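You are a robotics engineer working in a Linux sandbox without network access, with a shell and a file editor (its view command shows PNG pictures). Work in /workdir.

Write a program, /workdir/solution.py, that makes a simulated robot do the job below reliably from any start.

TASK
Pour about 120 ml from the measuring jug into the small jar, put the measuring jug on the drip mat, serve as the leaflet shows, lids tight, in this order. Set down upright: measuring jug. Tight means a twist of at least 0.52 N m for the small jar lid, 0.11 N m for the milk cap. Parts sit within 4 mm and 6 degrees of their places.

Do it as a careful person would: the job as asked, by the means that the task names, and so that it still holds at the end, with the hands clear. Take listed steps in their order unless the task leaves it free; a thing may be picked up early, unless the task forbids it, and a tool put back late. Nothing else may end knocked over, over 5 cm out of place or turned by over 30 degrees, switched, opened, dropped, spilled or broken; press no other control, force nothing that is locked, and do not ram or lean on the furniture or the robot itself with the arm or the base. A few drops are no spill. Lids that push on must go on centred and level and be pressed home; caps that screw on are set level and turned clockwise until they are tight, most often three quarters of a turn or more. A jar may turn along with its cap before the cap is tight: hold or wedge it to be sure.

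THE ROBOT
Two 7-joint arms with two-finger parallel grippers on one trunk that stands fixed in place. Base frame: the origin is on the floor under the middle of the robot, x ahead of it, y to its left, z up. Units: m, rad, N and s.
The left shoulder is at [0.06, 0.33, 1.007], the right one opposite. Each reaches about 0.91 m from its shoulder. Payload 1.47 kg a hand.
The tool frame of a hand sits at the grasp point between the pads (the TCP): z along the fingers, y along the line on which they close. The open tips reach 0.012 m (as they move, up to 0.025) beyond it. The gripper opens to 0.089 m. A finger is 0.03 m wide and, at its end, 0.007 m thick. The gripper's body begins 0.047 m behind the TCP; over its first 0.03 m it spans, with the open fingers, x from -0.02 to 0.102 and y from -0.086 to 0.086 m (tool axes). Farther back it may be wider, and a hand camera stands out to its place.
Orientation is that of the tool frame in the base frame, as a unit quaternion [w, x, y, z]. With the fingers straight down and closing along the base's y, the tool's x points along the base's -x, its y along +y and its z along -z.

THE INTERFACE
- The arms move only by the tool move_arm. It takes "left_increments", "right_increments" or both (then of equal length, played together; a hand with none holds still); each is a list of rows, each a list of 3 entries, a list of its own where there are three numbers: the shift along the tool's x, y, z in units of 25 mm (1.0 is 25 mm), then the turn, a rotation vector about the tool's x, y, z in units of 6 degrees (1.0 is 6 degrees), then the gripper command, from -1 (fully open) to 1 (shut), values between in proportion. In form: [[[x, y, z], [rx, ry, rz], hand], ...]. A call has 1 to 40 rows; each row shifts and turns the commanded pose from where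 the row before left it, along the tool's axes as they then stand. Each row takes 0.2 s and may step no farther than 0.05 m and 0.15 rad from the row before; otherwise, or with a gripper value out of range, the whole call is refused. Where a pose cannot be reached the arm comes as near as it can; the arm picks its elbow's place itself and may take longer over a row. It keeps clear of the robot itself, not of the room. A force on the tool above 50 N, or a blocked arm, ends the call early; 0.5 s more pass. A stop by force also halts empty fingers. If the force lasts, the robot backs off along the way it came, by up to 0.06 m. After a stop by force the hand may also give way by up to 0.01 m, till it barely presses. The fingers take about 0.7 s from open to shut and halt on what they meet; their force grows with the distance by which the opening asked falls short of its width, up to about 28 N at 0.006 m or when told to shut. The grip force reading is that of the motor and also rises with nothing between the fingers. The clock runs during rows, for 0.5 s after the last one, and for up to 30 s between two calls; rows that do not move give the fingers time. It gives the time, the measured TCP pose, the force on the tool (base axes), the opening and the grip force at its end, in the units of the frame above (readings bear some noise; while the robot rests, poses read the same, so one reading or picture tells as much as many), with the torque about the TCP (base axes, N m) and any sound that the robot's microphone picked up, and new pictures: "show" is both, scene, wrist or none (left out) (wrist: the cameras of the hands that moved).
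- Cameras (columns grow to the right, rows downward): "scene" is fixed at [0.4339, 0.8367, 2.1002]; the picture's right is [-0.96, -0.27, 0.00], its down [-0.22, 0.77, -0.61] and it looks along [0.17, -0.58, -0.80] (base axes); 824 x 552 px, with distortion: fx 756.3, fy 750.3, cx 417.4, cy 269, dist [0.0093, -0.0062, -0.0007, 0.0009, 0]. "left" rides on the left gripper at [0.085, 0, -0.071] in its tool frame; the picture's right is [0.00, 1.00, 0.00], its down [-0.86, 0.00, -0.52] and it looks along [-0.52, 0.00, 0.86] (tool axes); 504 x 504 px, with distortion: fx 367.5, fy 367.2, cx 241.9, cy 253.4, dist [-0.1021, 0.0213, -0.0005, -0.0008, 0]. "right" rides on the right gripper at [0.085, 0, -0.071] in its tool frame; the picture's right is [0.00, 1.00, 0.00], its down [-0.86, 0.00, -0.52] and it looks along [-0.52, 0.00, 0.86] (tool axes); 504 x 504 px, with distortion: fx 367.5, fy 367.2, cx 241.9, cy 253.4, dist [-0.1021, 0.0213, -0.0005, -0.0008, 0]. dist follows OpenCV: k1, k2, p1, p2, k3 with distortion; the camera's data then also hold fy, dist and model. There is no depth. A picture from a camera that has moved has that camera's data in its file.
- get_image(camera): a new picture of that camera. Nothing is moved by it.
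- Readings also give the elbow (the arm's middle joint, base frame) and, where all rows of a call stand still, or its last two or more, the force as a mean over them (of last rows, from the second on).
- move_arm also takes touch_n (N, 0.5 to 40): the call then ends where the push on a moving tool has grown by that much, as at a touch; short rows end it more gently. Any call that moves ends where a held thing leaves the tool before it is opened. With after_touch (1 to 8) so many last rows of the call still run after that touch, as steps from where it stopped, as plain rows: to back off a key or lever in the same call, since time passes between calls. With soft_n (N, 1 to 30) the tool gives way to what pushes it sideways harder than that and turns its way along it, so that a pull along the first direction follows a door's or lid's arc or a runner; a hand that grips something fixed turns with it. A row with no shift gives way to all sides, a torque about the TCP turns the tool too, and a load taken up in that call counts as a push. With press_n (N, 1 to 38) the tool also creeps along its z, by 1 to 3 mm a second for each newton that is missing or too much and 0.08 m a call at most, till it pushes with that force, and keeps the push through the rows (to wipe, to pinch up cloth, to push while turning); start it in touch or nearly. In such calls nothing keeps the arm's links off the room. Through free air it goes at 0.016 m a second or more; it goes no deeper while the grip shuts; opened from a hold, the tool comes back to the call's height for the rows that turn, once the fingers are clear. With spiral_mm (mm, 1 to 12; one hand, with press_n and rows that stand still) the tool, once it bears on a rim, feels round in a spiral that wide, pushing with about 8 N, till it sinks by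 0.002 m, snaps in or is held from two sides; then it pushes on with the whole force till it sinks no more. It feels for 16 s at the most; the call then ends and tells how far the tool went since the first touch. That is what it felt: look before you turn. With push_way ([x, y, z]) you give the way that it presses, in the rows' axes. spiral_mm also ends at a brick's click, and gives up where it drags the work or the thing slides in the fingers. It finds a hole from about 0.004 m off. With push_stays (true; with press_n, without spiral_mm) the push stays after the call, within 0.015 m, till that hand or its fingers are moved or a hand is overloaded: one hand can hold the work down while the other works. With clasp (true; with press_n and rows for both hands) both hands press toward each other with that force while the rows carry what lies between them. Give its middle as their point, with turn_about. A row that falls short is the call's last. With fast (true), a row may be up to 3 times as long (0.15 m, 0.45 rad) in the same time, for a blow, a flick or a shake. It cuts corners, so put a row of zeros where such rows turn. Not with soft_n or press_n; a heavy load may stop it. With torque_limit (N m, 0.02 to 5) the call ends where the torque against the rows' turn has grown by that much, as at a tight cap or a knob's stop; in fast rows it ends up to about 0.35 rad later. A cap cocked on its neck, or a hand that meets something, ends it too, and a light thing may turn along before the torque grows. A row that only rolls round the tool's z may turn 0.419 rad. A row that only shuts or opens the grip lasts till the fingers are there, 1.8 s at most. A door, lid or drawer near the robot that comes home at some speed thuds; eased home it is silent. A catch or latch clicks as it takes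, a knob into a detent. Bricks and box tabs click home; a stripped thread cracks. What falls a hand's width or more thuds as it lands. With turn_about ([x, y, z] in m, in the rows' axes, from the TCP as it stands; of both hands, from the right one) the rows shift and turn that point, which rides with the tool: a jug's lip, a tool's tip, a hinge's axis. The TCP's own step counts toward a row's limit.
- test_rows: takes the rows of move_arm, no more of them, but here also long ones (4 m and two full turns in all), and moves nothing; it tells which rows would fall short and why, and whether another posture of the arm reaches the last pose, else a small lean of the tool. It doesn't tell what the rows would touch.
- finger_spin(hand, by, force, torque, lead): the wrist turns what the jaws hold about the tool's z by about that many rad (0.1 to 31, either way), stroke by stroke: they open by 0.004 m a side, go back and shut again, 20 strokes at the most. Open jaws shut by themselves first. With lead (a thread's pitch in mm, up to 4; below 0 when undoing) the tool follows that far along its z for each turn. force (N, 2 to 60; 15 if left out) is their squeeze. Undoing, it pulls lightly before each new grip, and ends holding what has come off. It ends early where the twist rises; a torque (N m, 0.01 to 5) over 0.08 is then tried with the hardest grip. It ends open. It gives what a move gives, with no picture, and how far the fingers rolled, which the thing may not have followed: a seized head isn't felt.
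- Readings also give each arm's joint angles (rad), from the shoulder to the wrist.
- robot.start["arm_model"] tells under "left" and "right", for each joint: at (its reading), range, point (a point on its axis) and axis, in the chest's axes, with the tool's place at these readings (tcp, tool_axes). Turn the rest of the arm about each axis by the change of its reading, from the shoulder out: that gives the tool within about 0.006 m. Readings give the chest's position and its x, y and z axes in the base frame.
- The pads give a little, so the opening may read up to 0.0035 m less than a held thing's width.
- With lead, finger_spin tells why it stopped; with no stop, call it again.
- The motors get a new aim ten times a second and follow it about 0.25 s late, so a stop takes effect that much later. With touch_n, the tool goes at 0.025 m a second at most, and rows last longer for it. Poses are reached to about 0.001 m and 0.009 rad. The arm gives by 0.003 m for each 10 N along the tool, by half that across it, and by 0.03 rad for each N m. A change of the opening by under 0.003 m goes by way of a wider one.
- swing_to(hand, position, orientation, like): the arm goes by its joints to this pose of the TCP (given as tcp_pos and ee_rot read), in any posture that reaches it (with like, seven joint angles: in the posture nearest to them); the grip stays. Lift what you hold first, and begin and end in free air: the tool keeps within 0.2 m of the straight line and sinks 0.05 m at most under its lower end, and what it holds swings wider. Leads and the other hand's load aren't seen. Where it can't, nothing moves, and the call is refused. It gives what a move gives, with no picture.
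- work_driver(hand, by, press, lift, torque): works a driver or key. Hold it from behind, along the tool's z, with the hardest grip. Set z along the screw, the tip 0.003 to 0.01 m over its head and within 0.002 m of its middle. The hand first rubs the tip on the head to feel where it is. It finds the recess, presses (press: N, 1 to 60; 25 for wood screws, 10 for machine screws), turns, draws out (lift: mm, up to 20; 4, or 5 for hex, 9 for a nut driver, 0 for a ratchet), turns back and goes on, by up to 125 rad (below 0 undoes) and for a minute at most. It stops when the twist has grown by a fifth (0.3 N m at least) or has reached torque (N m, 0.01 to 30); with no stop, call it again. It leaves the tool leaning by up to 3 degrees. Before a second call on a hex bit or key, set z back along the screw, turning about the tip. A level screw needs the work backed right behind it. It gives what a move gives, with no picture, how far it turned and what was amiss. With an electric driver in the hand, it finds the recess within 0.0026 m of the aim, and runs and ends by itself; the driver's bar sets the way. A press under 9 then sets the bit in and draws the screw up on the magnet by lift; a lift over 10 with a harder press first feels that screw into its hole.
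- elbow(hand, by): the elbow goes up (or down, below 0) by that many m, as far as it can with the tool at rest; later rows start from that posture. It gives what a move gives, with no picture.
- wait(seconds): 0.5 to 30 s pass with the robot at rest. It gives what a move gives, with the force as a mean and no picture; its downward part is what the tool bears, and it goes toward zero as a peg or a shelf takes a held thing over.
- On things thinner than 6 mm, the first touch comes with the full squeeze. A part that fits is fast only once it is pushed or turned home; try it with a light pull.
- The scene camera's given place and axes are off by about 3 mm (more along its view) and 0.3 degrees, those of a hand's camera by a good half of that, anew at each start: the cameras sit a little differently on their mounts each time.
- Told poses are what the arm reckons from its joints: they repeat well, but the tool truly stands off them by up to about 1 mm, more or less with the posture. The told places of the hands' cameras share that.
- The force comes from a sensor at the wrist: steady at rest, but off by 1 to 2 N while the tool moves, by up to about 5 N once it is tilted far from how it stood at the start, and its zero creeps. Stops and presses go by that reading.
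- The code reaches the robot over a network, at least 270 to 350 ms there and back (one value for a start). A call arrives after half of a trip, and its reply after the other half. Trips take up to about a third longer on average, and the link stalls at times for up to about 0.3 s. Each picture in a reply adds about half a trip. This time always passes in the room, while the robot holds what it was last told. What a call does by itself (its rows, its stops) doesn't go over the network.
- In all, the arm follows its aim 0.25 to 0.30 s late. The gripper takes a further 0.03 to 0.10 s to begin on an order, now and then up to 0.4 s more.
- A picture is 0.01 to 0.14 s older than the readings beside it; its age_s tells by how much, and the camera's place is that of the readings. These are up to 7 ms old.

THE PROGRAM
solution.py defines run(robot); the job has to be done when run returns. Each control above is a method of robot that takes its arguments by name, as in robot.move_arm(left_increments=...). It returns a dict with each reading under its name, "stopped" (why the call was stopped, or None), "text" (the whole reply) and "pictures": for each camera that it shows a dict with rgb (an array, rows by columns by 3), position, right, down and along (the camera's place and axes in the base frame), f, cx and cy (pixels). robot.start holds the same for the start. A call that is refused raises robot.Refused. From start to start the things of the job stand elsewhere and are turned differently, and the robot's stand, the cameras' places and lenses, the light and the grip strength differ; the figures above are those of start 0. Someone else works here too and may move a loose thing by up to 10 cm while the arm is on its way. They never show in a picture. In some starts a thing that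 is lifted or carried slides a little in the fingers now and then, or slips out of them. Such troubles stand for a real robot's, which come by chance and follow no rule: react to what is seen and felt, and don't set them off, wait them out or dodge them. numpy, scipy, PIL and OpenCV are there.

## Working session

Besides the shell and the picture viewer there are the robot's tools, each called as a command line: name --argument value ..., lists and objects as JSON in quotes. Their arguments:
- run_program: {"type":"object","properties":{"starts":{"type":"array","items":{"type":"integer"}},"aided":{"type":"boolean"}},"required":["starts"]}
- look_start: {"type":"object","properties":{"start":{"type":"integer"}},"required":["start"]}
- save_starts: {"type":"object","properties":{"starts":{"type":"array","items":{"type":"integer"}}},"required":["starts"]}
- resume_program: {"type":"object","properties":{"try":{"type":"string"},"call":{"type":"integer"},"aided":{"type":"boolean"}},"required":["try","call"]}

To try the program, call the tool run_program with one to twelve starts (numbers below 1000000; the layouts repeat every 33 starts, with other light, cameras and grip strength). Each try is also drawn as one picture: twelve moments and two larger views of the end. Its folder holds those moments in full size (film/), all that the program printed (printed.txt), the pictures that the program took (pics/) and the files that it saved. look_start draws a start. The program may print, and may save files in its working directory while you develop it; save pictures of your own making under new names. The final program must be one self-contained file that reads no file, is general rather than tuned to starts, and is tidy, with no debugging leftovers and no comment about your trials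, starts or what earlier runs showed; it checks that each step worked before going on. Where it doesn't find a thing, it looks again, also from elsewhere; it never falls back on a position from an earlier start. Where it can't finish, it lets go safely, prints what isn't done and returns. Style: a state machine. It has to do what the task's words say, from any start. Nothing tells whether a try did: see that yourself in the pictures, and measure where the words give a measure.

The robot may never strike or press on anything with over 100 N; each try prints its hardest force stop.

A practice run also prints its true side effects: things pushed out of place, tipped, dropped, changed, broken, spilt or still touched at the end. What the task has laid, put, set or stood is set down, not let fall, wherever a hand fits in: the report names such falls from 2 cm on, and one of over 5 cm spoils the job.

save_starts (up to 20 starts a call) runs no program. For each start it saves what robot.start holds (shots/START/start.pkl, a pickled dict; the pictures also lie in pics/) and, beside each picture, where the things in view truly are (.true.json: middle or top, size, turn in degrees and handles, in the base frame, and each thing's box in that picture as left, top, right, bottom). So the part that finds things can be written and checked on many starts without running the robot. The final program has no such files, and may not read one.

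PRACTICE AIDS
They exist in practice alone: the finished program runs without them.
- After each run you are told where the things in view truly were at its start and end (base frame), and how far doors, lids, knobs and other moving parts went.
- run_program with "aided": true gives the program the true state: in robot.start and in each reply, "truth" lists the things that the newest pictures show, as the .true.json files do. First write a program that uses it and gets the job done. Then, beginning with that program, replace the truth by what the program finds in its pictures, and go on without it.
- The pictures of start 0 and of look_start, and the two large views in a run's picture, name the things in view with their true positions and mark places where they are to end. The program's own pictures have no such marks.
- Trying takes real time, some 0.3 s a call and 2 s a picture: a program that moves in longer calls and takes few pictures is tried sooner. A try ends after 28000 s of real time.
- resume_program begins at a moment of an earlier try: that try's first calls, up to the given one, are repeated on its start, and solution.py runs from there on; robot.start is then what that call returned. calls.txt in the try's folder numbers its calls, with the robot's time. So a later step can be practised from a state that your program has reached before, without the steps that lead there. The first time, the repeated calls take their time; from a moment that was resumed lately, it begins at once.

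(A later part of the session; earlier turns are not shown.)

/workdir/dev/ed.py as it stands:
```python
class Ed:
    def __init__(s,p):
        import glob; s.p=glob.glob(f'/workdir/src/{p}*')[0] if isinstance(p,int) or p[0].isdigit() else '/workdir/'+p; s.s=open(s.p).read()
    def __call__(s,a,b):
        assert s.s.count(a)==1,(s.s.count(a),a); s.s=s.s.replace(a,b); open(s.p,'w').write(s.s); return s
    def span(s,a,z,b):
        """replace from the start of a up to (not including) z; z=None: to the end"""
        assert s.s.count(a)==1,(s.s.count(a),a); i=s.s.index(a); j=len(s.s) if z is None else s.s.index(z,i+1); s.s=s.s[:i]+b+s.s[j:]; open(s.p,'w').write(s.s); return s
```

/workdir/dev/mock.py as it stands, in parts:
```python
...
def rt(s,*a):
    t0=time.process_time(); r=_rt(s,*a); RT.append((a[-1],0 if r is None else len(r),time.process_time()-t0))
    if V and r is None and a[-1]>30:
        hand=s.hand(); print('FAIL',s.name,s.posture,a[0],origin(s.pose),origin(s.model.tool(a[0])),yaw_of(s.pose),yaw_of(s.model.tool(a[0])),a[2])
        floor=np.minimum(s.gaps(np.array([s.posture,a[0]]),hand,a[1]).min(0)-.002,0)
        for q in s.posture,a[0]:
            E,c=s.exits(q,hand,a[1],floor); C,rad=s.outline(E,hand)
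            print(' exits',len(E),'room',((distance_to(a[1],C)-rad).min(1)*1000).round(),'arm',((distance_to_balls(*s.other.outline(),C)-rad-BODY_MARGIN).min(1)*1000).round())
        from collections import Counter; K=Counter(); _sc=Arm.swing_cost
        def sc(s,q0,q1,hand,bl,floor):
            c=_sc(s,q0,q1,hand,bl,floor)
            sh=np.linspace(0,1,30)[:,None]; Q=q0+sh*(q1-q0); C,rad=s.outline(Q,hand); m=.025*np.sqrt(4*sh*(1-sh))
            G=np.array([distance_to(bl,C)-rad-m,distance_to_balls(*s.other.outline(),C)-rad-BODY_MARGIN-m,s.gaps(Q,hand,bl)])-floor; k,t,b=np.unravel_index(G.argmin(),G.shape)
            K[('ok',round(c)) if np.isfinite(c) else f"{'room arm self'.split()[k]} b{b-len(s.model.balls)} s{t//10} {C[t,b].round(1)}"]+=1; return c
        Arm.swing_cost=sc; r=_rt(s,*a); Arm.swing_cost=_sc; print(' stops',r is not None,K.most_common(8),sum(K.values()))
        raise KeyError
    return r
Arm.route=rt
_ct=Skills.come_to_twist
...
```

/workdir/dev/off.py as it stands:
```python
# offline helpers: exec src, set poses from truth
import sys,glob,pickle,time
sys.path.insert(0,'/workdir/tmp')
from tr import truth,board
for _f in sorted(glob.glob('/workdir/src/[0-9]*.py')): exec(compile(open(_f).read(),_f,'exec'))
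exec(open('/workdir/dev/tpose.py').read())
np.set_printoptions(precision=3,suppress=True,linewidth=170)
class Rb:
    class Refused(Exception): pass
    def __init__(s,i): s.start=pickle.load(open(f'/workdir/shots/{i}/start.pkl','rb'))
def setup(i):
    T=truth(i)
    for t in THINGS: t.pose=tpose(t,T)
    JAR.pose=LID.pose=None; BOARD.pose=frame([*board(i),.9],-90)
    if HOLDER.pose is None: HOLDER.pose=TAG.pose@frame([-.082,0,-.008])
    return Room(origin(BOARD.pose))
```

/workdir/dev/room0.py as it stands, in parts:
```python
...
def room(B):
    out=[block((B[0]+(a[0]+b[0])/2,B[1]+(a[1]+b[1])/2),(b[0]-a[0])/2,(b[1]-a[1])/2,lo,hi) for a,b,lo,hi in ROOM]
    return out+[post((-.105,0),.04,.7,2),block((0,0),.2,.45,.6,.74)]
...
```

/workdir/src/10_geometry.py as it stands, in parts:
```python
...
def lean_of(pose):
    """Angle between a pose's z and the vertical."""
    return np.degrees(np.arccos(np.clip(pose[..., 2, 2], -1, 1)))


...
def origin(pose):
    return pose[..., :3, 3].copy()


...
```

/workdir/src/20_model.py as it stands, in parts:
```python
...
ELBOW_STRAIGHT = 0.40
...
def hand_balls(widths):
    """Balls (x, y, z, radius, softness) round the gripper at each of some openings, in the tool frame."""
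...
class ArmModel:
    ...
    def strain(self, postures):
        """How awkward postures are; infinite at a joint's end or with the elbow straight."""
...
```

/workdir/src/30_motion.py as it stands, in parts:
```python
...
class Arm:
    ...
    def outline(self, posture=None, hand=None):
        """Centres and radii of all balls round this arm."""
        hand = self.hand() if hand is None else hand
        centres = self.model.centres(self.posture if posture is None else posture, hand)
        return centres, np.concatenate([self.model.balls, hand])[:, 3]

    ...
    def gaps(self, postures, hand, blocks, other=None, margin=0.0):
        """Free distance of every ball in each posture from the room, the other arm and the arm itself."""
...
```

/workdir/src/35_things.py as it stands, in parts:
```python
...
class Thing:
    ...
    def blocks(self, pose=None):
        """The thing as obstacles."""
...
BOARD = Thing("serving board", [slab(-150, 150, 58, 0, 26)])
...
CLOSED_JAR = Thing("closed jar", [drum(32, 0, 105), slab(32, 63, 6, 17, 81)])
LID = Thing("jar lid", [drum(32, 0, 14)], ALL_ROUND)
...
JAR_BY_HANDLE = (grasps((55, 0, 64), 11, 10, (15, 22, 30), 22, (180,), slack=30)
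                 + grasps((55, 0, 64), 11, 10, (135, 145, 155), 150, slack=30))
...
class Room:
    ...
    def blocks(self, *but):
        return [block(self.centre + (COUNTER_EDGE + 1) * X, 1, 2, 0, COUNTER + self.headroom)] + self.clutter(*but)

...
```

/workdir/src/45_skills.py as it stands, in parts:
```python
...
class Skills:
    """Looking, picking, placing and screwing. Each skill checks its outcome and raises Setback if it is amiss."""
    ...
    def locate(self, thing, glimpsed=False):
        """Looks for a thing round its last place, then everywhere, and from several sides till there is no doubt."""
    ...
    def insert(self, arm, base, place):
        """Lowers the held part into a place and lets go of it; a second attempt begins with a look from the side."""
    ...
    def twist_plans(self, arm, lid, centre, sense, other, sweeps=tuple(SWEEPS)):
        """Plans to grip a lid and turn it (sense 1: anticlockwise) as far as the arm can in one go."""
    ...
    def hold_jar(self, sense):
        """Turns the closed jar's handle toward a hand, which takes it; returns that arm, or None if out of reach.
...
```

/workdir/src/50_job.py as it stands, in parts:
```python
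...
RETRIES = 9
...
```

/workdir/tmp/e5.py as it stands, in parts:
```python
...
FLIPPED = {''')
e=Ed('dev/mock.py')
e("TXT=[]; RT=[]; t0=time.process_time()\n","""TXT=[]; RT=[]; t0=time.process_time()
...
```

```bash
cd /workdir && cat src/35_things.py; sed -n 1,144p src/20_model.py | grep -n "def strain" -A16
```

```text
# --------------------------------------------------------------------------------------------- the things

MM = 0.001
ALL_ROUND = tuple(range(0, 360, 15))


class Grasp:
    """A way to hold a thing: the gripped point and the tool's pose in the thing's frame, and the gripped width."""

    def __init__(self, point, tool, width, opening, cost):
        self.point, self.tool, self.width, self.opening, self.cost = point, tool, width, opening, cost


def grasps(point, width, beyond, pitches, best, headings=(0,), cost=0.0, slack=14):
    """Grasps of a point (mm) that lies beyond the TCP by so much; the nearer the best pitch, the better."""
    point = np.array(point) * MM
    return [Grasp(point, backed(tool_pose(point, heading, pitch), beyond * MM), width * MM,
                  min((width + slack) * MM, OPEN), cost + abs(pitch - best) / 40)
            for heading in headings for pitch in pitches]


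def spaced(reach, step):
    """Even steps from -reach to reach."""
    return np.linspace(-reach, reach, 1 + int(np.ceil(2 * reach / step - 1e-9))) if reach > 0 else np.zeros(1)


def drum(radius, low, high):
    return post((0, 0), radius * MM, low * MM, high * MM)


def slab(left, right, half_width, low, high):
    return block(((left + right) / 2 * MM, 0), (right - left) / 2 * MM, half_width * MM, low * MM, high * MM)


class Thing:
    """A thing on the counter. Its frame sits in the middle of its foot, with z upward and x toward its handle."""

    def __init__(self, name, bulk, turns=(0,)):
        self.name, self.bulk, self.turns = name, bulk, turns
        self.height = max(part[5] for part in bulk)
        self.radius = max(part[3] for part in bulk)
        self.extent = max(norm(np.array([abs(part[0]) + part[2], part[3], self.height / 2])) for part in bulk)
        self.pose = self.base = None

    def move_to(self, pose):
        """Gives the thing a new pose; what sits in it or on it goes along."""
        for rider in THINGS:
            if rider.base is self and rider.pose is not None:
                rider.move_to(pose @ inverse(self.pose) @ rider.pose)
        self.pose = pose

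    @property
    def middle(self):
        return apply(self.pose, Z * self.height / 2)

    @property
    def upright(self):
        return lean_of(self.pose) < 4

    def has_pose(self, pose):
        """Whether a pose is much the same as the thing's."""
        turn = turn_between(self.pose, pose) if len(self.turns) == 1 else self.pose[:3, 2] - pose[:3, 2]
        return norm(origin(pose) - origin(self.pose)) < 0.004 and norm(turn) < 0.1

    def alike(self, poses):
        """All poses in which the thing is placed just as in one of these."""
        return [pose @ frame(yaw=turn) for pose in poses for turn in self.turns]

    def blocks(self, pose=None):
        """The thing as obstacles."""
        pose = self.pose if pose is None else pose
        if lean_of(pose) < 4:
            return [block(apply(pose, (x, y, 0)), half_x, half_y, pose[2, 3] + low, pose[2, 3] + high, yaw_of(pose), r)
                    for x, y, half_x, half_y, low, high, _, r in self.bulk]
        level, blocks = frame(yaw=heading_of(pose[:3, 2])), []
        for x, _, half_x, half_y, low, high, _, _ in self.bulk:
            centre = apply(pose, (x, 0, (low + high) / 2))
            a, b, c = abs((level.T @ pose)[:3, :3]) @ (half_x, half_y, (high - low) / 2)
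            blocks.append(block(centre, a, b, centre[2] - c, centre[2] + c, yaw_of(level)))
        return blocks

    def balls(self, pose):
        """Balls (x, y, z, radius, softness) that cover the thing."""
        balls = []
        for x, _, half_x, half_y, low, high, _, rounding in self.bulk:
            size = np.clip(half_y, 0.01, min(0.02, max(high - low, 0.01)))
            if rounding > size:
                plan = (rounding - size) * direction(np.arange(0, 360, 45))
            else:
                plan = np.outer(x + spaced(half_x - size, 2 * size), X)
            for point, z in itertools.product(plan, (low + high) / 2 + spaced((high - low - size) / 2, 1.5 * size)):
                balls.append((*apply(pose, point + z * Z), 1.15 * size + 0.002, 0.008))
        return np.array(balls)


BOARD = Thing("serving board", [slab(-150, 150, 58, 0, 26)])
HOLDER = Thing("garnish holder", [slab(-220, 220, 32, 0, 8), slab(150, 218, 17, 0, 30), slab(51, 113, 10, 0, 18)])
MAT = Thing("drip mat", [slab(-55, 55, 55, 0, 7)])
JUG = Thing("measuring jug", [drum(38, 0, 55), drum(45, 55, 122), slab(-52, -40, 10, 105, 122),
                              slab(42, 75, 6, 33, 118)])
JAR = Thing("small jar", [drum(32, 0, 102), slab(32, 63, 6, 17, 81)])
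CLOSED_JAR = Thing("closed jar", [drum(32, 0, 105), slab(32, 63, 6, 17, 81)])
LID = Thing("jar lid", [drum(32, 0, 14)], ALL_ROUND)
BOTTLE = Thing("milk bottle", [drum(20, 0, 56), drum(13, 56, 74)], ALL_ROUND)
CAP = Thing("milk cap", [drum(17, 0, 14)], ALL_ROUND)
VIAL = Thing("syrup vial", [drum(14, 0, 62)], ALL_ROUND)
CORK = Thing("cork", [drum(7.3, 0, 9), drum(12, 9, 21)], ALL_ROUND)
STRAW = Thing("straw", [drum(6, 0, 160)], ALL_ROUND)
STIRRER = Thing("stirrer", [drum(4, 0, 130), drum(7, 130, 150)], ALL_ROUND)
TAG = Thing("order tag", [slab(-25, 25, 2.5, 0, 46)])
COLLAR = Thing("pump collar", [drum(19, 0, 18)], ALL_ROUND)
THINGS = [BOARD, HOLDER, MAT, JUG, CLOSED_JAR, JAR, LID, STRAW, STIRRER, TAG, COLLAR, VIAL, CAP, BOTTLE, CORK]
FLAT = (BOARD, HOLDER, MAT)
MAT_FLOOR = 0.004

# Where the leaflet shows each part: in or on which thing, and its pose in that thing's frame.
PLACES = {thing: (base, frame(np.array(position) * MM, yaw)) for thing, base, position, yaw in [
    (JAR, BOARD, (-90, 0, 14), 180), (LID, JAR, (0, 0, 91), 0), (BOTTLE, BOARD, (4.7, 15.6, 12), 0),
    (CAP, BOTTLE, (0, 0, 63), 0), (VIAL, BOARD, (65.7, 20, 12), 0), (CORK, VIAL, (0, 0, 52.7), 0),
    (STRAW, BOARD, (122, 34, 4), 0), (STIRRER, BOARD, (122, -20, 4), 0), (TAG, BOARD, (40, -40.3, 14), 0)]}
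PARTS = list(PLACES)
PLACES[CLOSED_JAR] = PLACES[JAR]
# Where the garnish waits in its holder.
SOCKETS = {TAG: frame((0.082, 0, 0.008)), STRAW: frame((0.164, 0, 0.008)), STIRRER: frame((0.204, 0, 0.008))}
# How much higher a closure rests before it is screwed or pressed home.
PROUD = {LID: 0.005, CAP: 0.005, CORK: 0.002}

STEEP = (90, 75, 105, 60, 120)
GRASPS = {
    JAR: grasps((0, 0, 95), 57, 13, (90, 75, 60), 90, ALL_ROUND),
    CLOSED_JAR: grasps((0, 0, 98), 64, 10, STEEP, 90, ALL_ROUND) + grasps((0, 0, 101), 64, 8, (45, 30), 90, ALL_ROUND),
    LID: grasps((0, 0, 7), 64, 14.5, (90,), 90) + grasps((0, 0, 10), 64, 16, (80, 100, 70, 110), 90, cost=1),
    BOTTLE: grasps((0, 0, 44), 40, 10, STEEP + (45, 130), 85),
    CAP: grasps((0, 0, 7), 34, 19, (90,), 90) + grasps((0, 0, 10), 34, 21, (80, 100, 70, 110), 90, cost=1),
    VIAL: grasps((0, 0, 40), 28, 14, STEEP + (45, 130), 85),
    CORK: grasps((0, 0, 15), 24, 20, STEEP, 90),
    STRAW: grasps((0, 0, 145), 12, 6, STEEP + (45, 135, 30), 80),
    STIRRER: grasps((0, 0, 140), 14, 8, STEEP + (45, 135, 30), 80),
    TAG: grasps((0, 0, 35), 5, 14, STEEP + (45, 135), 90, (0, 180))}
# Grasps of a part that lies or leans, from deep to shallow, and of one that stands on its head.
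SLANTED = (45, 135, 30, 150, 60, 120)
FALLEN = {part: [grasp for rank, beyond in enumerate(depths)
                 for grasp in grasps((0, 0, z), width, beyond, pitches, 90, headings, cost=1.5 * rank)]
          for part, z, width, depths, pitches, headings in [
              (BOTTLE, 30, 40, (8, 13, 18, 22), SLANTED + (90,), (0,)),
              (VIAL, 28, 28, (14, 18, 22, 26), SLANTED + (90,), (0,)), (CORK, 12, 24, (25, 27, 29), SLANTED, (0,)),
              (CAP, 7, 34, (19, 21, 23), (90, 75, 105), (0,)), (LID, 7, 64, (14.5, 17, 19), (90, 80, 100), (0,)),
              (STRAW, 110, 12, (27, 29, 31, 33), SLANTED[:4], (0,)), (STIRRER, 133, 14, (26, 28, 30, 32), SLANTED[:4], (0,)),
              (TAG, 28, 50, (30, 32, 34, 36), SLANTED[:4], (90, 270))]}
FALLEN[CAP] += grasps((0, 0, 14.5), 34, 19, (45, 135), 90, cost=4)
FALLEN[LID] += grasps((0, 0, 19.5), 64, 7.5, (45, 135), 90, cost=4)
ACROSS = {part: [grasp for rank, beyond in enumerate(depths) for best in (0, 180)
                 for grasp in grasps((0, 0, z), width, beyond, best + spaced(30, 15), best, cost=1.5 * rank)]
          for part, z, width, depths in [(BOTTLE, 28, 40, (8, 14)), (VIAL, 26, 28, (15, 20)), (CORK, 14, 24, (18, 23))]}
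FLIPPED = {CORK: grasps((0, 0, 5), 24, 17.5, (-45, -135), -90), CAP: grasps((0, 0, -1.5), 34, 17.5, (-45, -135), -90),
           LID: grasps((0, 0, -5.5), 64, 7.5, (-45, -135), -90)}
JAR_BY_HANDLE = (grasps((55, 0, 64), 11, 10, (15, 22, 30), 22, (180,), slack=30)
                 + grasps((55, 0, 64), 11, 10, (135, 145, 155), 150, slack=30))
JUG_BY_HANDLE = (grasps((69, 0, 80), 10, 10, (20, 35), 35, (180,), slack=24)
                 + grasps((68, 0, 95), 10, 10, (50, 65), 35, (180,), slack=24)
                 + grasps((67, 0, 103), 10, 8, (80, 95), 35, (180,), slack=24))
JUG_ASKEW = [grasp for skew in (15, 30, 45, 60, 75) for grasp in
             grasps((69, 0, 74), 10, 13, (15, 25, 40), 30, (180 - skew, 180 + skew), cost=skew / 25, slack=18)]
JUG_BY_BODY = grasps((0, 0, 68), 78, 8, (15, 25), 20, range(-60, 61, 15), cost=1.5)
JUG_ANYHOW = (JUG_BY_HANDLE, JUG_ASKEW, JUG_BY_BODY)
TWISTS = {LID: grasps((0, 0, 7), 64, 5, (90,), 90) + grasps((0, 0, 7), 64, 6, (80, 70, 60), 90, cost=2)
          + grasps((0, 0, 11), 64, 5, (45, 30), 90, cost=2),
          CAP: grasps((0, 0, 7), 34, 13, (90,), 90) + grasps((0, 0, 7), 34, 14, (80, 70, 60), 90, cost=2)}

# The fixed things round the board, as offsets from its middle: x from and to, y from and to, and the top's height.
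FURNITURE = [
    (0.02, 0.45, -0.605, -0.30, 0.9, 1.012), (0.08, 0.45, -0.56, -0.335, 1.0, 1.18), (0.3, 0.5, -0.6, -0.3, 1.0, 1.26),
    (-0.02, 0.1, -0.525, -0.37, 1.115, 1.155), (0.0, 0.02, -0.375, -0.325, 0.94, 0.99),
    (0.115, 0.38, 0.26, 0.48, 0.9, 1.1), (0.09, 0.40, 0.26, 0.48, 1.1, 1.40), (0.325, 0.5, -0.19, 0.19, 0.9, 1.2),
    (0.45, 1.0, -2.0, 2.0, 0.9, 2.0), (-0.07, 0.45, 0.55, 1.2, 0.9, 1.03), (0.15, 0.45, 0.5, 1.2, 0.9, 1.22),
    (-0.1, 0.45, -1.0, -0.6, 0.9, 0.94)]
COUNTER_EDGE = -0.295
WORKSPACE = (0.65, 0.1)
TRUNK = [post((-0.105, 0), 0.04, 0.7, 2.0), block((0, 0), 0.2, 0.45, 0.6, 0.74)]


class Room:
    """What the arms have to keep clear of. While things are unaccounted for, they leave headroom over the counter."""

    def __init__(self, centre):
        self.centre = np.array([centre[0], centre[1], COUNTER])
        self.headroom = 0.0
        self.fixed = TRUNK + [block(self.centre + ((x0 + x1) / 2, (y0 + y1) / 2, 0), (x1 - x0) / 2, (y1 - y0) / 2,
                                    low, high) for x0, x1, y0, y1, low, high in FURNITURE]

    def clutter(self, *but):
        return self.fixed + [part for thing in THINGS if thing.pose is not None and thing not in but
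                             for part in thing.blocks()]

    def blocks(self, *but):
        return [block(self.centre + (COUNTER_EDGE + 1) * X, 1, 2, 0, COUNTER + self.headroom)] + self.clutter(*but)

    def grid(self, step, margin):
        """Points all over the part of the counter where the work is done."""
        x, y = np.meshgrid(np.arange(COUNTER_EDGE + margin, 0.33, step), np.arange(-0.62, 0.55, step), indexing="ij")
        return self.centre + np.stack([x, y, 0 * x], -1)

    def free_spots(self, clearance, near, within, *but):
        """Bare spots of the counter within reach of some points, well apart; roomy ones near a point come first."""
        spots = self.grid(0.01, 0.055).reshape(-1, 3)
        for point, reach in within:
            spots = spots[norm(spots[:, :2] - point[:2]) < reach]
        room = np.minimum(distance_to(self.clutter(*but), spots, 0.2) - clearance, 0.04)
        order = np.argsort(norm(spots - near) - 4 * room)
        spots = spots[order[room[order] > 0]]
        chosen = []
        while len(spots):
            chosen.append(spots[0])
            spots = spots[norm(spots - spots[0]) > 0.045]
        return chosen

136:    def strain(self, postures):
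137-        """How awkward postures are; infinite at a joint's end or with the elbow straight."""
138-        room = np.minimum(postures - self.low, self.high - postures)
139-        bend = postures[..., 3] - ELBOW_STRAIGHT
140-        cost = (np.exp(-room / 0.15).sum(-1) + 3 * np.exp(-bend / 0.2) + 3 * np.maximum(bend - 2.2, 0)
141-                + np.maximum(abs(postures[..., 0] - 0.3) - 1.2, 0) + np.maximum(abs(postures[..., 2]) - 1.3, 0)
142-                + 0.3 * np.maximum(abs(postures[..., 4]) - 1.6, 0) + 0.5 * np.maximum(0.3 - postures[..., 5], 0))
143-        return np.where((room.min(-1) > 0.08) & (bend > 0.17), cost, np.inf)
144-
```

```bash
cd /workdir && python - <<'EOF'
s=open('dev/mock.py').read()
s=s.replace("    return r\nSkills.hold_plans=hp","""    if traceback.extract_stack()[-2].name=='hold_jar' and a[1]<0 and CLOSED_JAR.base is BOARD and r:
        p=r[0]; arm=p.arm; hand=hand_balls([JAR_BY_HANDLE[0].opening]); 
        tw=s.twist_plans(arm.other,LID,origin(a[0])+.098*Z,-1,arm.outline(p.last,hand_balls([.011])))
        t=tw[0]
        TXT.append(f'\\n  jar{origin(a[0]).round(2)} holder {arm.name} yaw{p.yaw:.0f} pitch{np.degrees(np.arctan2(-p.stroke[1][2,2],p.stroke[1][2,0])):.0f} strain{arm.model.strain(p.trail).max():.1f} bend{(p.trail[:,3]-ELBOW_STRAIGHT).min():.2f} | twist {t.cost:.1f} sweep{t.sweep} lean{180-lean_of(t.stroke[1]):.0f} strain{t.arm.model.strain(t.trail).max():.1f} bend{(t.trail[:,3]-ELBOW_STRAIGHT).min():.2f} gap{t.arm.gaps(t.trail,hand_balls([.078]),s.room.blocks(CLOSED_JAR),arm.outline(p.last,hand_balls([.011]))).min()*1000:.0f}')
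        raise KeyError
    return r
Skills.hold_plans=hp""")
open('tmp/mh.py','w').write(s)
EOF
export OMP_NUM_THREADS=1; (python tmp/mh.py "[0,3,8,14,22]" > tmp/a.txt & python tmp/mh.py "[17,21,24,28,15]" > tmp/b.txt; wait); cat tmp/a.txt tmp/b.txt
```

```text
0 345s cpu12 rt1/28 big0 fail0 jar:r90/2 H4.6 [r70h] jug:l40/4 jar:l75/2 lid:l80/4 [l-120@20] H11.1 
  jar[0.71 0.17 0.91] holder right yaw-180 pitch155 strain0.1 bend1.03 | twist 6.7 sweep-70 lean10 strain0.5 bend0.37 gap2 
3 374s cpu15 rt1/32 big0 fail0 jar:r75/2 H5.6 [l70h] jug:l25/4 jug:l50/2 jar:l75/3 lid:l80/4 [l-120@10] H16.0 
  jar[0.72 0.27 0.91] holder right yaw-105 pitch135 strain1.3 bend0.17 | twist 8.1 sweep-30 lean30 strain0.7 bend0.28 gap3 
8 337s cpu12 rt2/26 big0 fail0 jar:r90/2 H5.9 [l70h] jug:l40/4 jar:l75/2 lid:l80/4 [l-120@10] H11.1 
  jar[0.71 0.27 0.91] holder right yaw-180 pitch155 strain0.6 bend0.33 | twist 6.6 sweep-70 lean10 strain0.1 bend0.62 gap2 
14 358s cpu13 rt2/30 big0 fail0 jar:r90/2 H5.6 [l70h] jug:l25/6 jar:l75/3 lid:l80/4 [l-120@10] H10.0 
  jar[0.71 0.27 0.91] holder right yaw-180 pitch155 strain0.6 bend0.33 | twist 6.6 sweep-70 lean10 strain0.1 bend0.61 gap2 
22 328s cpu21 rt2/30 big0 fail0 jar:r105/2 H4.4 [l70h] jug:l35/3 jar:l90/1 lid:l100/4 [l-200] H7.3 
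  jar[0.62 0.27 0.91] holder right yaw-165 pitch145 strain0.0 bend1.00 | twist 4.7 sweep-70 lean0 strain0.0 bend1.00 gap1 
17 332s cpu12 rt2/28 big0 fail0 jar:r75/2 H4.6 [r70h] jug:l40/6 jar:l90/2 lid:l100/4 [l-200] H8.6 
  jar[0.57 0.42 0.91] holder right yaw-150 pitch145 strain0.2 bend0.51 | twist 4.7 sweep-70 lean0 strain0.0 bend1.23 gap1 
21 353s cpu20 rt3/32 big2 fail0 jar:r90/2 H4.6 [l70h] jug:l25/5 jug:r35/2 jar:l90/2 lid:l80/3 [l-200] H8.6 
  jar[0.66 0.32 0.91] holder right yaw-165 pitch145 strain0.2 bend0.53 | twist 4.7 sweep-70 lean0 strain0.1 bend0.70 gap1 
24 349s cpu16 rt2/30 big0 fail0 jar:r90/1 H6.0 [r70h] jug:l25/4 jug:l50/3 jar:l90/2 lid:l80/4 [l-200] H9.0 
  jar[0.67 0.22 0.91] holder right yaw-105 pitch145 strain0.0 bend1.05 | twist 4.9 sweep-70 lean0 strain0.2 bend0.59 gap1 
28 387s cpu21 rt2/34 big0 fail0 jar:r90/1 H5.8 [l70h] jug:r25/5 jug:l50/3 jar:l75/3 lid:l80/4 [l-120@20] H9.6 
  jar[0.71 0.22 0.91] holder right yaw-180 pitch155 strain0.1 bend0.71 | twist 6.5 sweep-70 lean10 strain0.4 bend0.41 gap2 
15 314s cpu16 rt2/28 big0 fail0 jar:r90/1 H4.6 [l70h] jug:r25/8 jar:l90/1 lid:l80/4 [l-200] H7.8 
  jar[0.62 0.22 0.91] holder right yaw-150 pitch15 strain0.3 bend1.42 | twist 2.9 sweep-70 lean0 strain0.0 bend0.96 gap4 
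```

```bash
cd /workdir && cat > tmp/e.py <<'EOF'
import sys; sys.path.insert(0,'/workdir/dev')
from ed import Ed
e=Ed(45)
e('''        if not plans or plans[0].cost > 8 and jar.base is BOARD:
            return None
        if plans[0].yaw != yaw:
''','''        if plans and plans[0].yaw != yaw:
''')
e=Ed(50)
e('''        self.wound = Counter()
''','''        self.entries, self.wound = Counter(), Counter()
''')
e('''        state, entries, setbacks = self.survey, Counter(), 0
        while state and entries[state] <= RETRIES:
            entries[state] += 1
''','''        state, setbacks = self.survey, 0
        while state and self.entries[state] <= RETRIES:
            self.entries[state] += 1
''')
e('''        """One hand holds the jar by its handle while the other turns the lid until the wrist feels it tight."""
        self.locate(CLOSED_JAR, glimpsed=True)
        holder = self.hold_jar(-1)
''','''        """One hand holds the jar by its handle while the other turns the lid until the wrist feels it tight.

        If that does not work on the board, it is done where there is more room.
        """
        self.locate(CLOSED_JAR, glimpsed=True)
        holder = (CLOSED_JAR.base is not BOARD or self.entries[self.tighten_lid] < 4) and self.hold_jar(-1)
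''')
EOF
python tmp/e.py; awk 'length>120{print FILENAME":"FNR": "$0}' src/*.py; cat src/00_head.py src/10_geometry.py src/20_model.py; python -m pyflakes --version; python -m pylint --version
```

```text
src/30_motion.py:225:         self.settled = norm(origin(self.pose) - origin(before)) < 0.0015 and norm(turn_between(before, self.pose)) < 0.01
src/35_things.py:149:               (STRAW, 110, 12, (27, 29, 31, 33), SLANTED[:4], (0,)), (STIRRER, 133, 14, (26, 28, 30, 32), SLANTED[:4], (0,)),
src/40_vision.py:86:                 cv2.circle(self.free_depth, pixels[i].astype(int).tolist(), int(self.focal[0] * radii[i] / depths[i]) + 2,
src/42_eyes.py:33:         middle = frame(Z * max(part[3] * sine + (thing.height / 2 - z) * cosine for part in thing.bulk for z in part[4:6]))
src/42_eyes.py:204:             leans = [turned(frame(pivot - 0.01 * Z, yaw_of(pose)), way, norm(way), pivot) for way in patch_of(4.5, 0.75)]
src/45_skills.py:308:             picks = {plan.grasp: plan for plan in self.grasp_plans(arm, thing.alike([thing.pose]), options, blocks)[::-1]}
src/45_skills.py:309:             places = {plan.grasp: plan for plan in self.grasp_plans(arm, thing.alike(targets), list(picks), blocks)[::-1]}
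src/45_skills.py:492:                 options.append((self.choices(part, self.grasps_of(part) + ACROSS.get(part, []), targets), targets, toll))
src/45_skills.py:527:             plans = arm.rate([[shifted(poses[0], HOVER * Z), *poses, shifted(poses[-1], HOVER * Z)] for poses in strokes],
src/45_skills.py:608:         plan = self.go(arm, [plan for plan in plans if plan.arm is arm and plan.yaw == plans[0].yaw], "the jar's handle")
src/50_job.py:82:                 if match.length > 100 and (match.quality < LIKELY or norm(origin(match.pose) - origin(thing.pose)) > 0.005):
src/50_job.py:185:                     found.append((holds[0].cost + choices[0].cost + extra + (0 if filled else pour.cost), options, choices))
src/50_job.py:459:         tools = np.array([shifted(backed(tool_pose(top, heading, pitch), tip_reach(0)), 0.012 * np.cos(np.radians(pitch)) * Z)
"""Pours a coffee order into the small jar and serves it on the board as the leaflet shows.

The file is built up in layers: geometry, the arms' model, motion, vision, and the state machine of the job.
Lengths are in metres, poses are 4 x 4 matrices in the base frame, and joint angles are in radians;
all other angles are in degrees.
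"""
import itertools
from collections import Counter

import cv2
import numpy as np
from scipy.linalg import block_diag
from scipy.sparse.csgraph import dijkstra
from scipy.spatial.distance import cdist
from scipy.spatial.transform import Rotation


# ----------------------------------------------------------------------------------------------- geometry

X, Y, Z = np.eye(3)
COUNTER = 0.900


def norm(v):
    return np.linalg.norm(v, axis=-1)


def unit(v):
    return v / np.maximum(norm(v), 1e-12)[..., None]


def wrap(angle):
    return (angle + 180) % 360 - 180


def direction(heading):
    a = np.radians(heading)
    return np.stack([np.cos(a), np.sin(a), np.zeros_like(a)], -1)


def heading_of(v):
    return np.degrees(np.arctan2(v[..., 1], v[..., 0]))


def lean_of(pose):
    """Angle between a pose's z and the vertical."""
    return np.degrees(np.arccos(np.clip(pose[..., 2, 2], -1, 1)))


def spin(rotation_vector):
    return Rotation.from_rotvec(rotation_vector).as_matrix()


def frame(position=(0, 0, 0), yaw=0.0):
    pose = np.eye(4)
    c, s = np.cos(np.radians(yaw)), np.sin(np.radians(yaw))
    pose[:2, :2] = [[c, -s], [s, c]]
    pose[:3, 3] = position
    return pose


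def inverse(pose):
    return np.linalg.inv(pose)


def origin(pose):
    return pose[..., :3, 3].copy()


def yaw_of(pose):
    return heading_of(pose[..., :3, 0])


def apply(pose, points):
    """Points of a frame (or of a stack of frames) in that frame's parent."""
    points = np.asarray(points, float)
    offset = pose[..., :3, 3] if points.ndim == 1 else pose[..., None, :3, 3]
    return points @ np.swapaxes(pose[..., :3, :3], -1, -2) + offset


def shifted(pose, by):
    moved = pose.copy()
    moved[..., :3, 3] += by
    return moved


def turned(pose, axis, angle, about=None):
    about = origin(pose) if about is None else about
    turn = np.eye(4)
    turn[:3, :3] = spin(unit(np.asarray(axis, float)) * np.radians(angle))
    turn[:3, 3] = about - turn[:3, :3] @ about
    return turn @ pose


def tool_pose(position, heading, pitch):
    """The fingers point along heading, pitch below the level. Beyond 90 the camera is underneath."""
    c, s = np.cos(np.radians(pitch)), np.sin(np.radians(pitch))
    pose = frame(position, heading)
    pose[:3, :3] = pose[:3, :3] @ [[s, 0, c], [0, -1, 0], [c, 0, -s]]
    return pose


def backed(pose, distance):
    return shifted(pose, -distance * pose[..., :3, 2])


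def turn_between(a, b):
    """Rotation vector, in a's axes, that takes pose a to pose b."""
    return Rotation.from_matrix(np.swapaxes(a[..., :3, :3], -1, -2) @ b[..., :3, :3]).as_rotvec()


def blend(a, b, share):
    pose = shifted(a, share * (origin(b) - origin(a)))
    pose[..., :3, :3] = a[..., :3, :3] @ spin(share * turn_between(a, b))
    return pose


def steps_between(a, b, step, turn):
    return int(np.ceil(max(np.max(norm(origin(b) - origin(a))) / step, np.max(norm(turn_between(a, b))) / turn, 1)))


def densify(strokes, step=0.02, turn=0.14):
    """Strokes (count, key poses, 4, 4) with poses filled in between their key poses."""
    poses = [strokes[:, 0]]
    for k in range(1, strokes.shape[1]):
        a, b = strokes[:, k - 1], strokes[:, k]
        count = steps_between(a, b, step, turn)
        poses += [blend(a, b, (i + 1) / count) for i in range(count)]
    return np.stack(poses, 1)


def block(centre, half_x, half_y, low, high, yaw=0.0, rounding=0.0):
    """An obstacle: an upright box whose upright edges may be rounded."""
    return (centre[0], centre[1], half_x, half_y, low, high, yaw, rounding)


def post(centre, radius, low, high):
    return block(centre, radius, radius, low, high, 0.0, radius)


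def distance_to(blocks, points, horizon=0.12):
    """Distance from each point to the nearest block, up to the horizon."""
    x, y, z = np.ascontiguousarray(points.reshape(-1, 3).T)
    nearest = np.full(len(x), horizon)
    for cx, cy, half_x, half_y, low, high, yaw, rounding in blocks:
        c, s = np.cos(np.radians(yaw)), np.sin(np.radians(yaw))
        near = np.flatnonzero((z < high + horizon)
                              & (abs(x - cx) < abs(c) * half_x + abs(s) * half_y + horizon)
                              & (abs(y - cy) < abs(s) * half_x + abs(c) * half_y + horizon))
        dx, dy = x[near] - cx, y[near] - cy
        a, b = abs(c * dx + s * dy) - half_x + rounding, abs(c * dy - s * dx) - half_y + rounding
        flat = np.hypot(np.maximum(a, 0), np.maximum(b, 0)) + np.minimum(np.maximum(a, b), 0) - rounding
        up = np.maximum(z[near] - high, low - z[near])
        gap = np.hypot(np.maximum(flat, 0), np.maximum(up, 0)) + np.minimum(np.maximum(flat, up), 0)
        nearest[near] = np.minimum(nearest[near], gap)
    return nearest.reshape(points.shape[:-1])


def distance_to_balls(centres, radii, points):
    """Distance from each point to the nearest of some balls."""
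    flat = points.reshape(-1, 3)
    parts = [(cdist(part, centres) - radii).min(1) for part in np.array_split(flat, 1 + len(flat) // 4000)]
    return np.concatenate(parts).reshape(points.shape[:-1])

# ----------------------------------------------------------------------------------------- the arms' model

OPEN = 0.089
LINK_OFFSETS = np.array([[0, 0, 0], [0, 0, 0], [0, 0, 0.293], [0.0525, 0, 0], [-0.0775, 0, 0.3425], [0, 0, 0],
                         [-0.076, 0, 0.097], [0, 0, 0.150]])
TOOL = 7
ELBOW_STRAIGHT = 0.40
# Capsules round the left arm (the right one is its mirror image): link, one end, other end, radius.
ARM_CAPSULES = [
    (0, (0, 0, -0.11), (0, 0, 0), 0.055), (1, (0, -0.085, 0), (0, -0.08, 0.11), 0.05),
    (2, (0, 0, -0.18), (0, 0, -0.06), 0.05), (3, (0, -0.005, 0), (0, 0.085, 0), 0.05),
    (3, (-0.06, 0.07, 0.06), (-0.0775, 0, 0.11), 0.047), (4, (0, 0, -0.19), (0, 0, -0.14), 0.046),
    (4, (0, 0.04, -0.1), (0, 0.07, -0.06), 0.035), (4, (0, 0.07, -0.03), (0, 0.06, 0), 0.04),
    (5, (0, 0.025, 0), (0, -0.012, 0), 0.044), (5, (-0.038, 0, 0), (-0.038, 0, 0), 0.04),
    (5, (-0.076, 0, 0), (-0.076, 0, 0.075), 0.043)]
PALM_BALLS = [(0, 0, -0.14, 0.04), (0, 0, -0.11, 0.038), (0, -0.025, -0.072, 0.027), (0, 0.025, -0.072, 0.027),
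              (0.09, 0, -0.083, 0.02), (0.06, 0, -0.11, 0.012), (-0.055, 0, -0.115, 0.018), (-0.055, 0, -0.09, 0.018),
              (0, 0.05, -0.135, 0.012), (0, -0.05, -0.135, 0.012)]
# Balls round one finger: across it, out from its pad, back from its tip, radius.
FINGER_BALLS = [(x, 0.004, back, 0.0045) for x in (-0.011, 0, 0.011) for back in (0.0045, 0.015)] + [
    (0, 0.007, 0.019, 0.006), (-0.009, 0.007, 0.028, 0.0075), (0.009, 0.007, 0.028, 0.0075),
    (-0.006, 0.018, 0.042, 0.012), (0.006, 0.018, 0.042, 0.012), (0, 0.03, 0.058, 0.012)]
ARM_MARGIN, PALM_MARGIN, FINGER_MARGIN, BODY_MARGIN = 0.008, 0.004, 0.0005, 0.012
# The joints lag unevenly in a swing, so at full speed the arm strays from its planned way by up to this much.
SWING_MARGIN = 0.025


def tip_reach(width):
    """How far the finger tips stand beyond the TCP at an opening."""
    return np.sqrt(0.055 ** 2 - (width / 2 - 0.009) ** 2) - 0.030


def hand_balls(widths):
    """Balls (x, y, z, radius, softness) round the gripper at each of some openings, in the tool frame."""
    balls = [(x, y, z, r + PALM_MARGIN, 0.008) for x, y, z, r in PALM_BALLS]
    for width, side in itertools.product(widths, (-1, 1)):
        balls += [(x, side * (width / 2 + out), tip_reach(width) - back, r + FINGER_MARGIN, 0.003)
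                  for x, out, back, r in FINGER_BALLS]
    return np.array(balls)


def joint_turns(angles, about_y):
    c, s = np.cos(angles), np.sin(angles)
    i, j, fixed = (2, 0, 1) if about_y else (0, 1, 2)
    turns = np.zeros(np.shape(angles) + (3, 3))
    turns[..., i, i], turns[..., i, j], turns[..., j, i], turns[..., j, j] = c, -s, s, c
    turns[..., fixed, fixed] = 1
    return turns


class ArmModel:
    """Kinematics and outline of one arm; all methods work on stacks of postures or poses."""

    def __init__(self, description, chest):
        self.shoulder = np.array(description["point"][0]) + chest
        self.side = np.sign(self.shoulder[1])
        self.low, self.high = np.array(description["range"]).T
        self.sense = np.where(np.arange(7) % 2, 1, -self.side)
        links, balls = [], []
        for link, a, b, radius in ARM_CAPSULES:
            for x, y, z in np.linspace(a, b, 1 + int(np.ceil(norm(np.subtract(a, b)) / radius))):
                links.append(link)
                balls.append((x, y * self.side, z, radius + ARM_MARGIN, 0.015))
        self.links, self.balls = np.array(links), np.array(balls)

    def frames(self, postures):
        """Poses of the seven links and of the tool."""
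        postures = np.asarray(postures)
        frames = np.zeros(postures.shape[:-1] + (8, 4, 4))
        axes, position = np.eye(3), self.shoulder
        for i, offset in enumerate(LINK_OFFSETS):
            position = position + axes @ offset
            axes = axes * [-1, -1, 1] if i == TOOL else axes @ joint_turns(postures[..., i] * self.sense[i], i % 2)
            frames[..., i, :3, :3], frames[..., i, :3, 3] = axes, position
        frames[..., 3, 3] = 1
        return frames

    def tool(self, postures):
        return self.frames(postures)[..., TOOL, :, :]

    def centres(self, postures, hand):
        """Centres of the arm's balls, followed by those of the hand's."""
        frames = self.frames(postures)
        parts = [apply(frames[..., link, :, :], self.balls[self.links == link, :3]) for link in np.unique(self.links)]
        return np.concatenate(parts + [apply(frames[..., TOOL, :, :], hand[:, :3])], -2)

    def solve(self, poses):
        """The postures that reach each pose, sampled by their last joint, and the number of the pose of each."""
        last = np.arange(-2.94, 2.95, 0.06)
        owner, last = np.repeat(np.arange(len(poses)), len(last)), np.tile(last, len(poses))
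        sixth = (poses[owner, :3, :3] * [-1, -1, 1]) @ joint_turns(-last, False)
        reach = origin(poses)[owner] - sixth @ (LINK_OFFSETS[6] + LINK_OFFSETS[7]) - self.shoulder
        upper, fore = LINK_OFFSETS[2] + LINK_OFFSETS[3], LINK_OFFSETS[4]
        cosine = (norm(reach) ** 2 - upper @ upper - fore @ fore) / (2 * norm(upper) * norm(fore))
        elbow = ELBOW_STRAIGHT + np.arccos(np.clip(cosine, -1, 1))
        bent, line, hinge = unit(upper + joint_turns(elbow, True) @ fore), unit(reach), sixth[:, :, 1]
        along = np.sum(hinge * line, 1)
        across = hinge - along[:, None] * line
        swivel = -along / np.tan(elbow - np.arctan2(bent[:, 0], bent[:, 2])) / np.maximum(norm(across), 1e-9)
        keep = (abs(cosine) < 1) & (abs(swivel) < 1)
        owner, last, sixth, elbow, bent, line, across, swivel = (
            v[keep] for v in (owner, last, sixth, elbow, bent, line, unit(across), swivel[:, None]))
        postures = []
        for elbow_side, shoulder_side in itertools.product((1, -1), repeat=2):
            out = swivel * across + elbow_side * np.sqrt(1 - swivel ** 2) * np.cross(line, across)
            third = np.stack([out, np.cross(line, out), line], 2) @ np.stack([np.cross(Y, bent), Y + 0 * bent, bent], 1)
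            wrist = np.swapaxes(third @ joint_turns(elbow, True), 1, 2) @ sixth
            signed = shoulder_side * third
            postures.append(self.sense * np.stack([
                np.arctan2(signed[:, 1, 2], signed[:, 0, 2]), shoulder_side * np.arccos(np.clip(third[:, 2, 2], -1, 1)),
                np.arctan2(signed[:, 2, 1], -signed[:, 2, 0]), elbow, np.arctan2(-wrist[:, 0, 1], wrist[:, 1, 1]),
                np.arctan2(-wrist[:, 2, 0], wrist[:, 2, 2]), last], 1))
        postures, owner = np.concatenate(postures), np.tile(owner, 4)
        keep = np.isfinite(self.strain(postures))
        return postures[keep], owner[keep]

    def track(self, postures, paths):
        """The postures that the arm takes by itself along paths of poses; NaN where it falls short."""
        trail = []
        for k in range(paths.shape[1]):
            before = postures
            for _ in range(3):
                frames = self.frames(postures)
                tool = frames[:, TOOL]
                axes = np.where((np.arange(7) % 2)[:, None], frames[:, :7, :3, 1], -self.side * frames[:, :7, :3, 2])
                rates = np.concatenate([np.cross(axes, origin(tool)[:, None] - origin(frames[:, :7])), axes], 2)
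                twist = (tool[:, :3, :3] @ turn_between(tool, paths[:, k])[..., None])[..., 0]
                miss = np.concatenate([origin(paths[:, k]) - origin(tool), twist], 1)
                gram = np.swapaxes(rates, 1, 2) @ rates + 1e-6 * np.eye(6)
                postures = postures + np.clip((rates @ np.linalg.solve(gram, miss[..., None]))[..., 0], -0.5, 0.5)
            lost = (norm(miss) > 0.002) | (abs(postures - before).max(1) > 0.45)
            trail.append(np.where(lost[:, None], np.nan, postures))
        return np.stack(trail, 1)

    def strain(self, postures):
        """How awkward postures are; infinite at a joint's end or with the elbow straight."""
        room = np.minimum(postures - self.low, self.high - postures)
        bend = postures[..., 3] - ELBOW_STRAIGHT
        cost = (np.exp(-room / 0.15).sum(-1) + 3 * np.exp(-bend / 0.2) + 3 * np.maximum(bend - 2.2, 0)
                + np.maximum(abs(postures[..., 0] - 0.3) - 1.2, 0) + np.maximum(abs(postures[..., 2]) - 1.3, 0)
                + 0.3 * np.maximum(abs(postures[..., 4]) - 1.6, 0) + 0.5 * np.maximum(0.3 - postures[..., 5], 0))
        return np.where((room.min(-1) > 0.08) & (bend > 0.17), cost, np.inf)
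python3.13: No module named pyflakes
python3.13: No module named pylint
```

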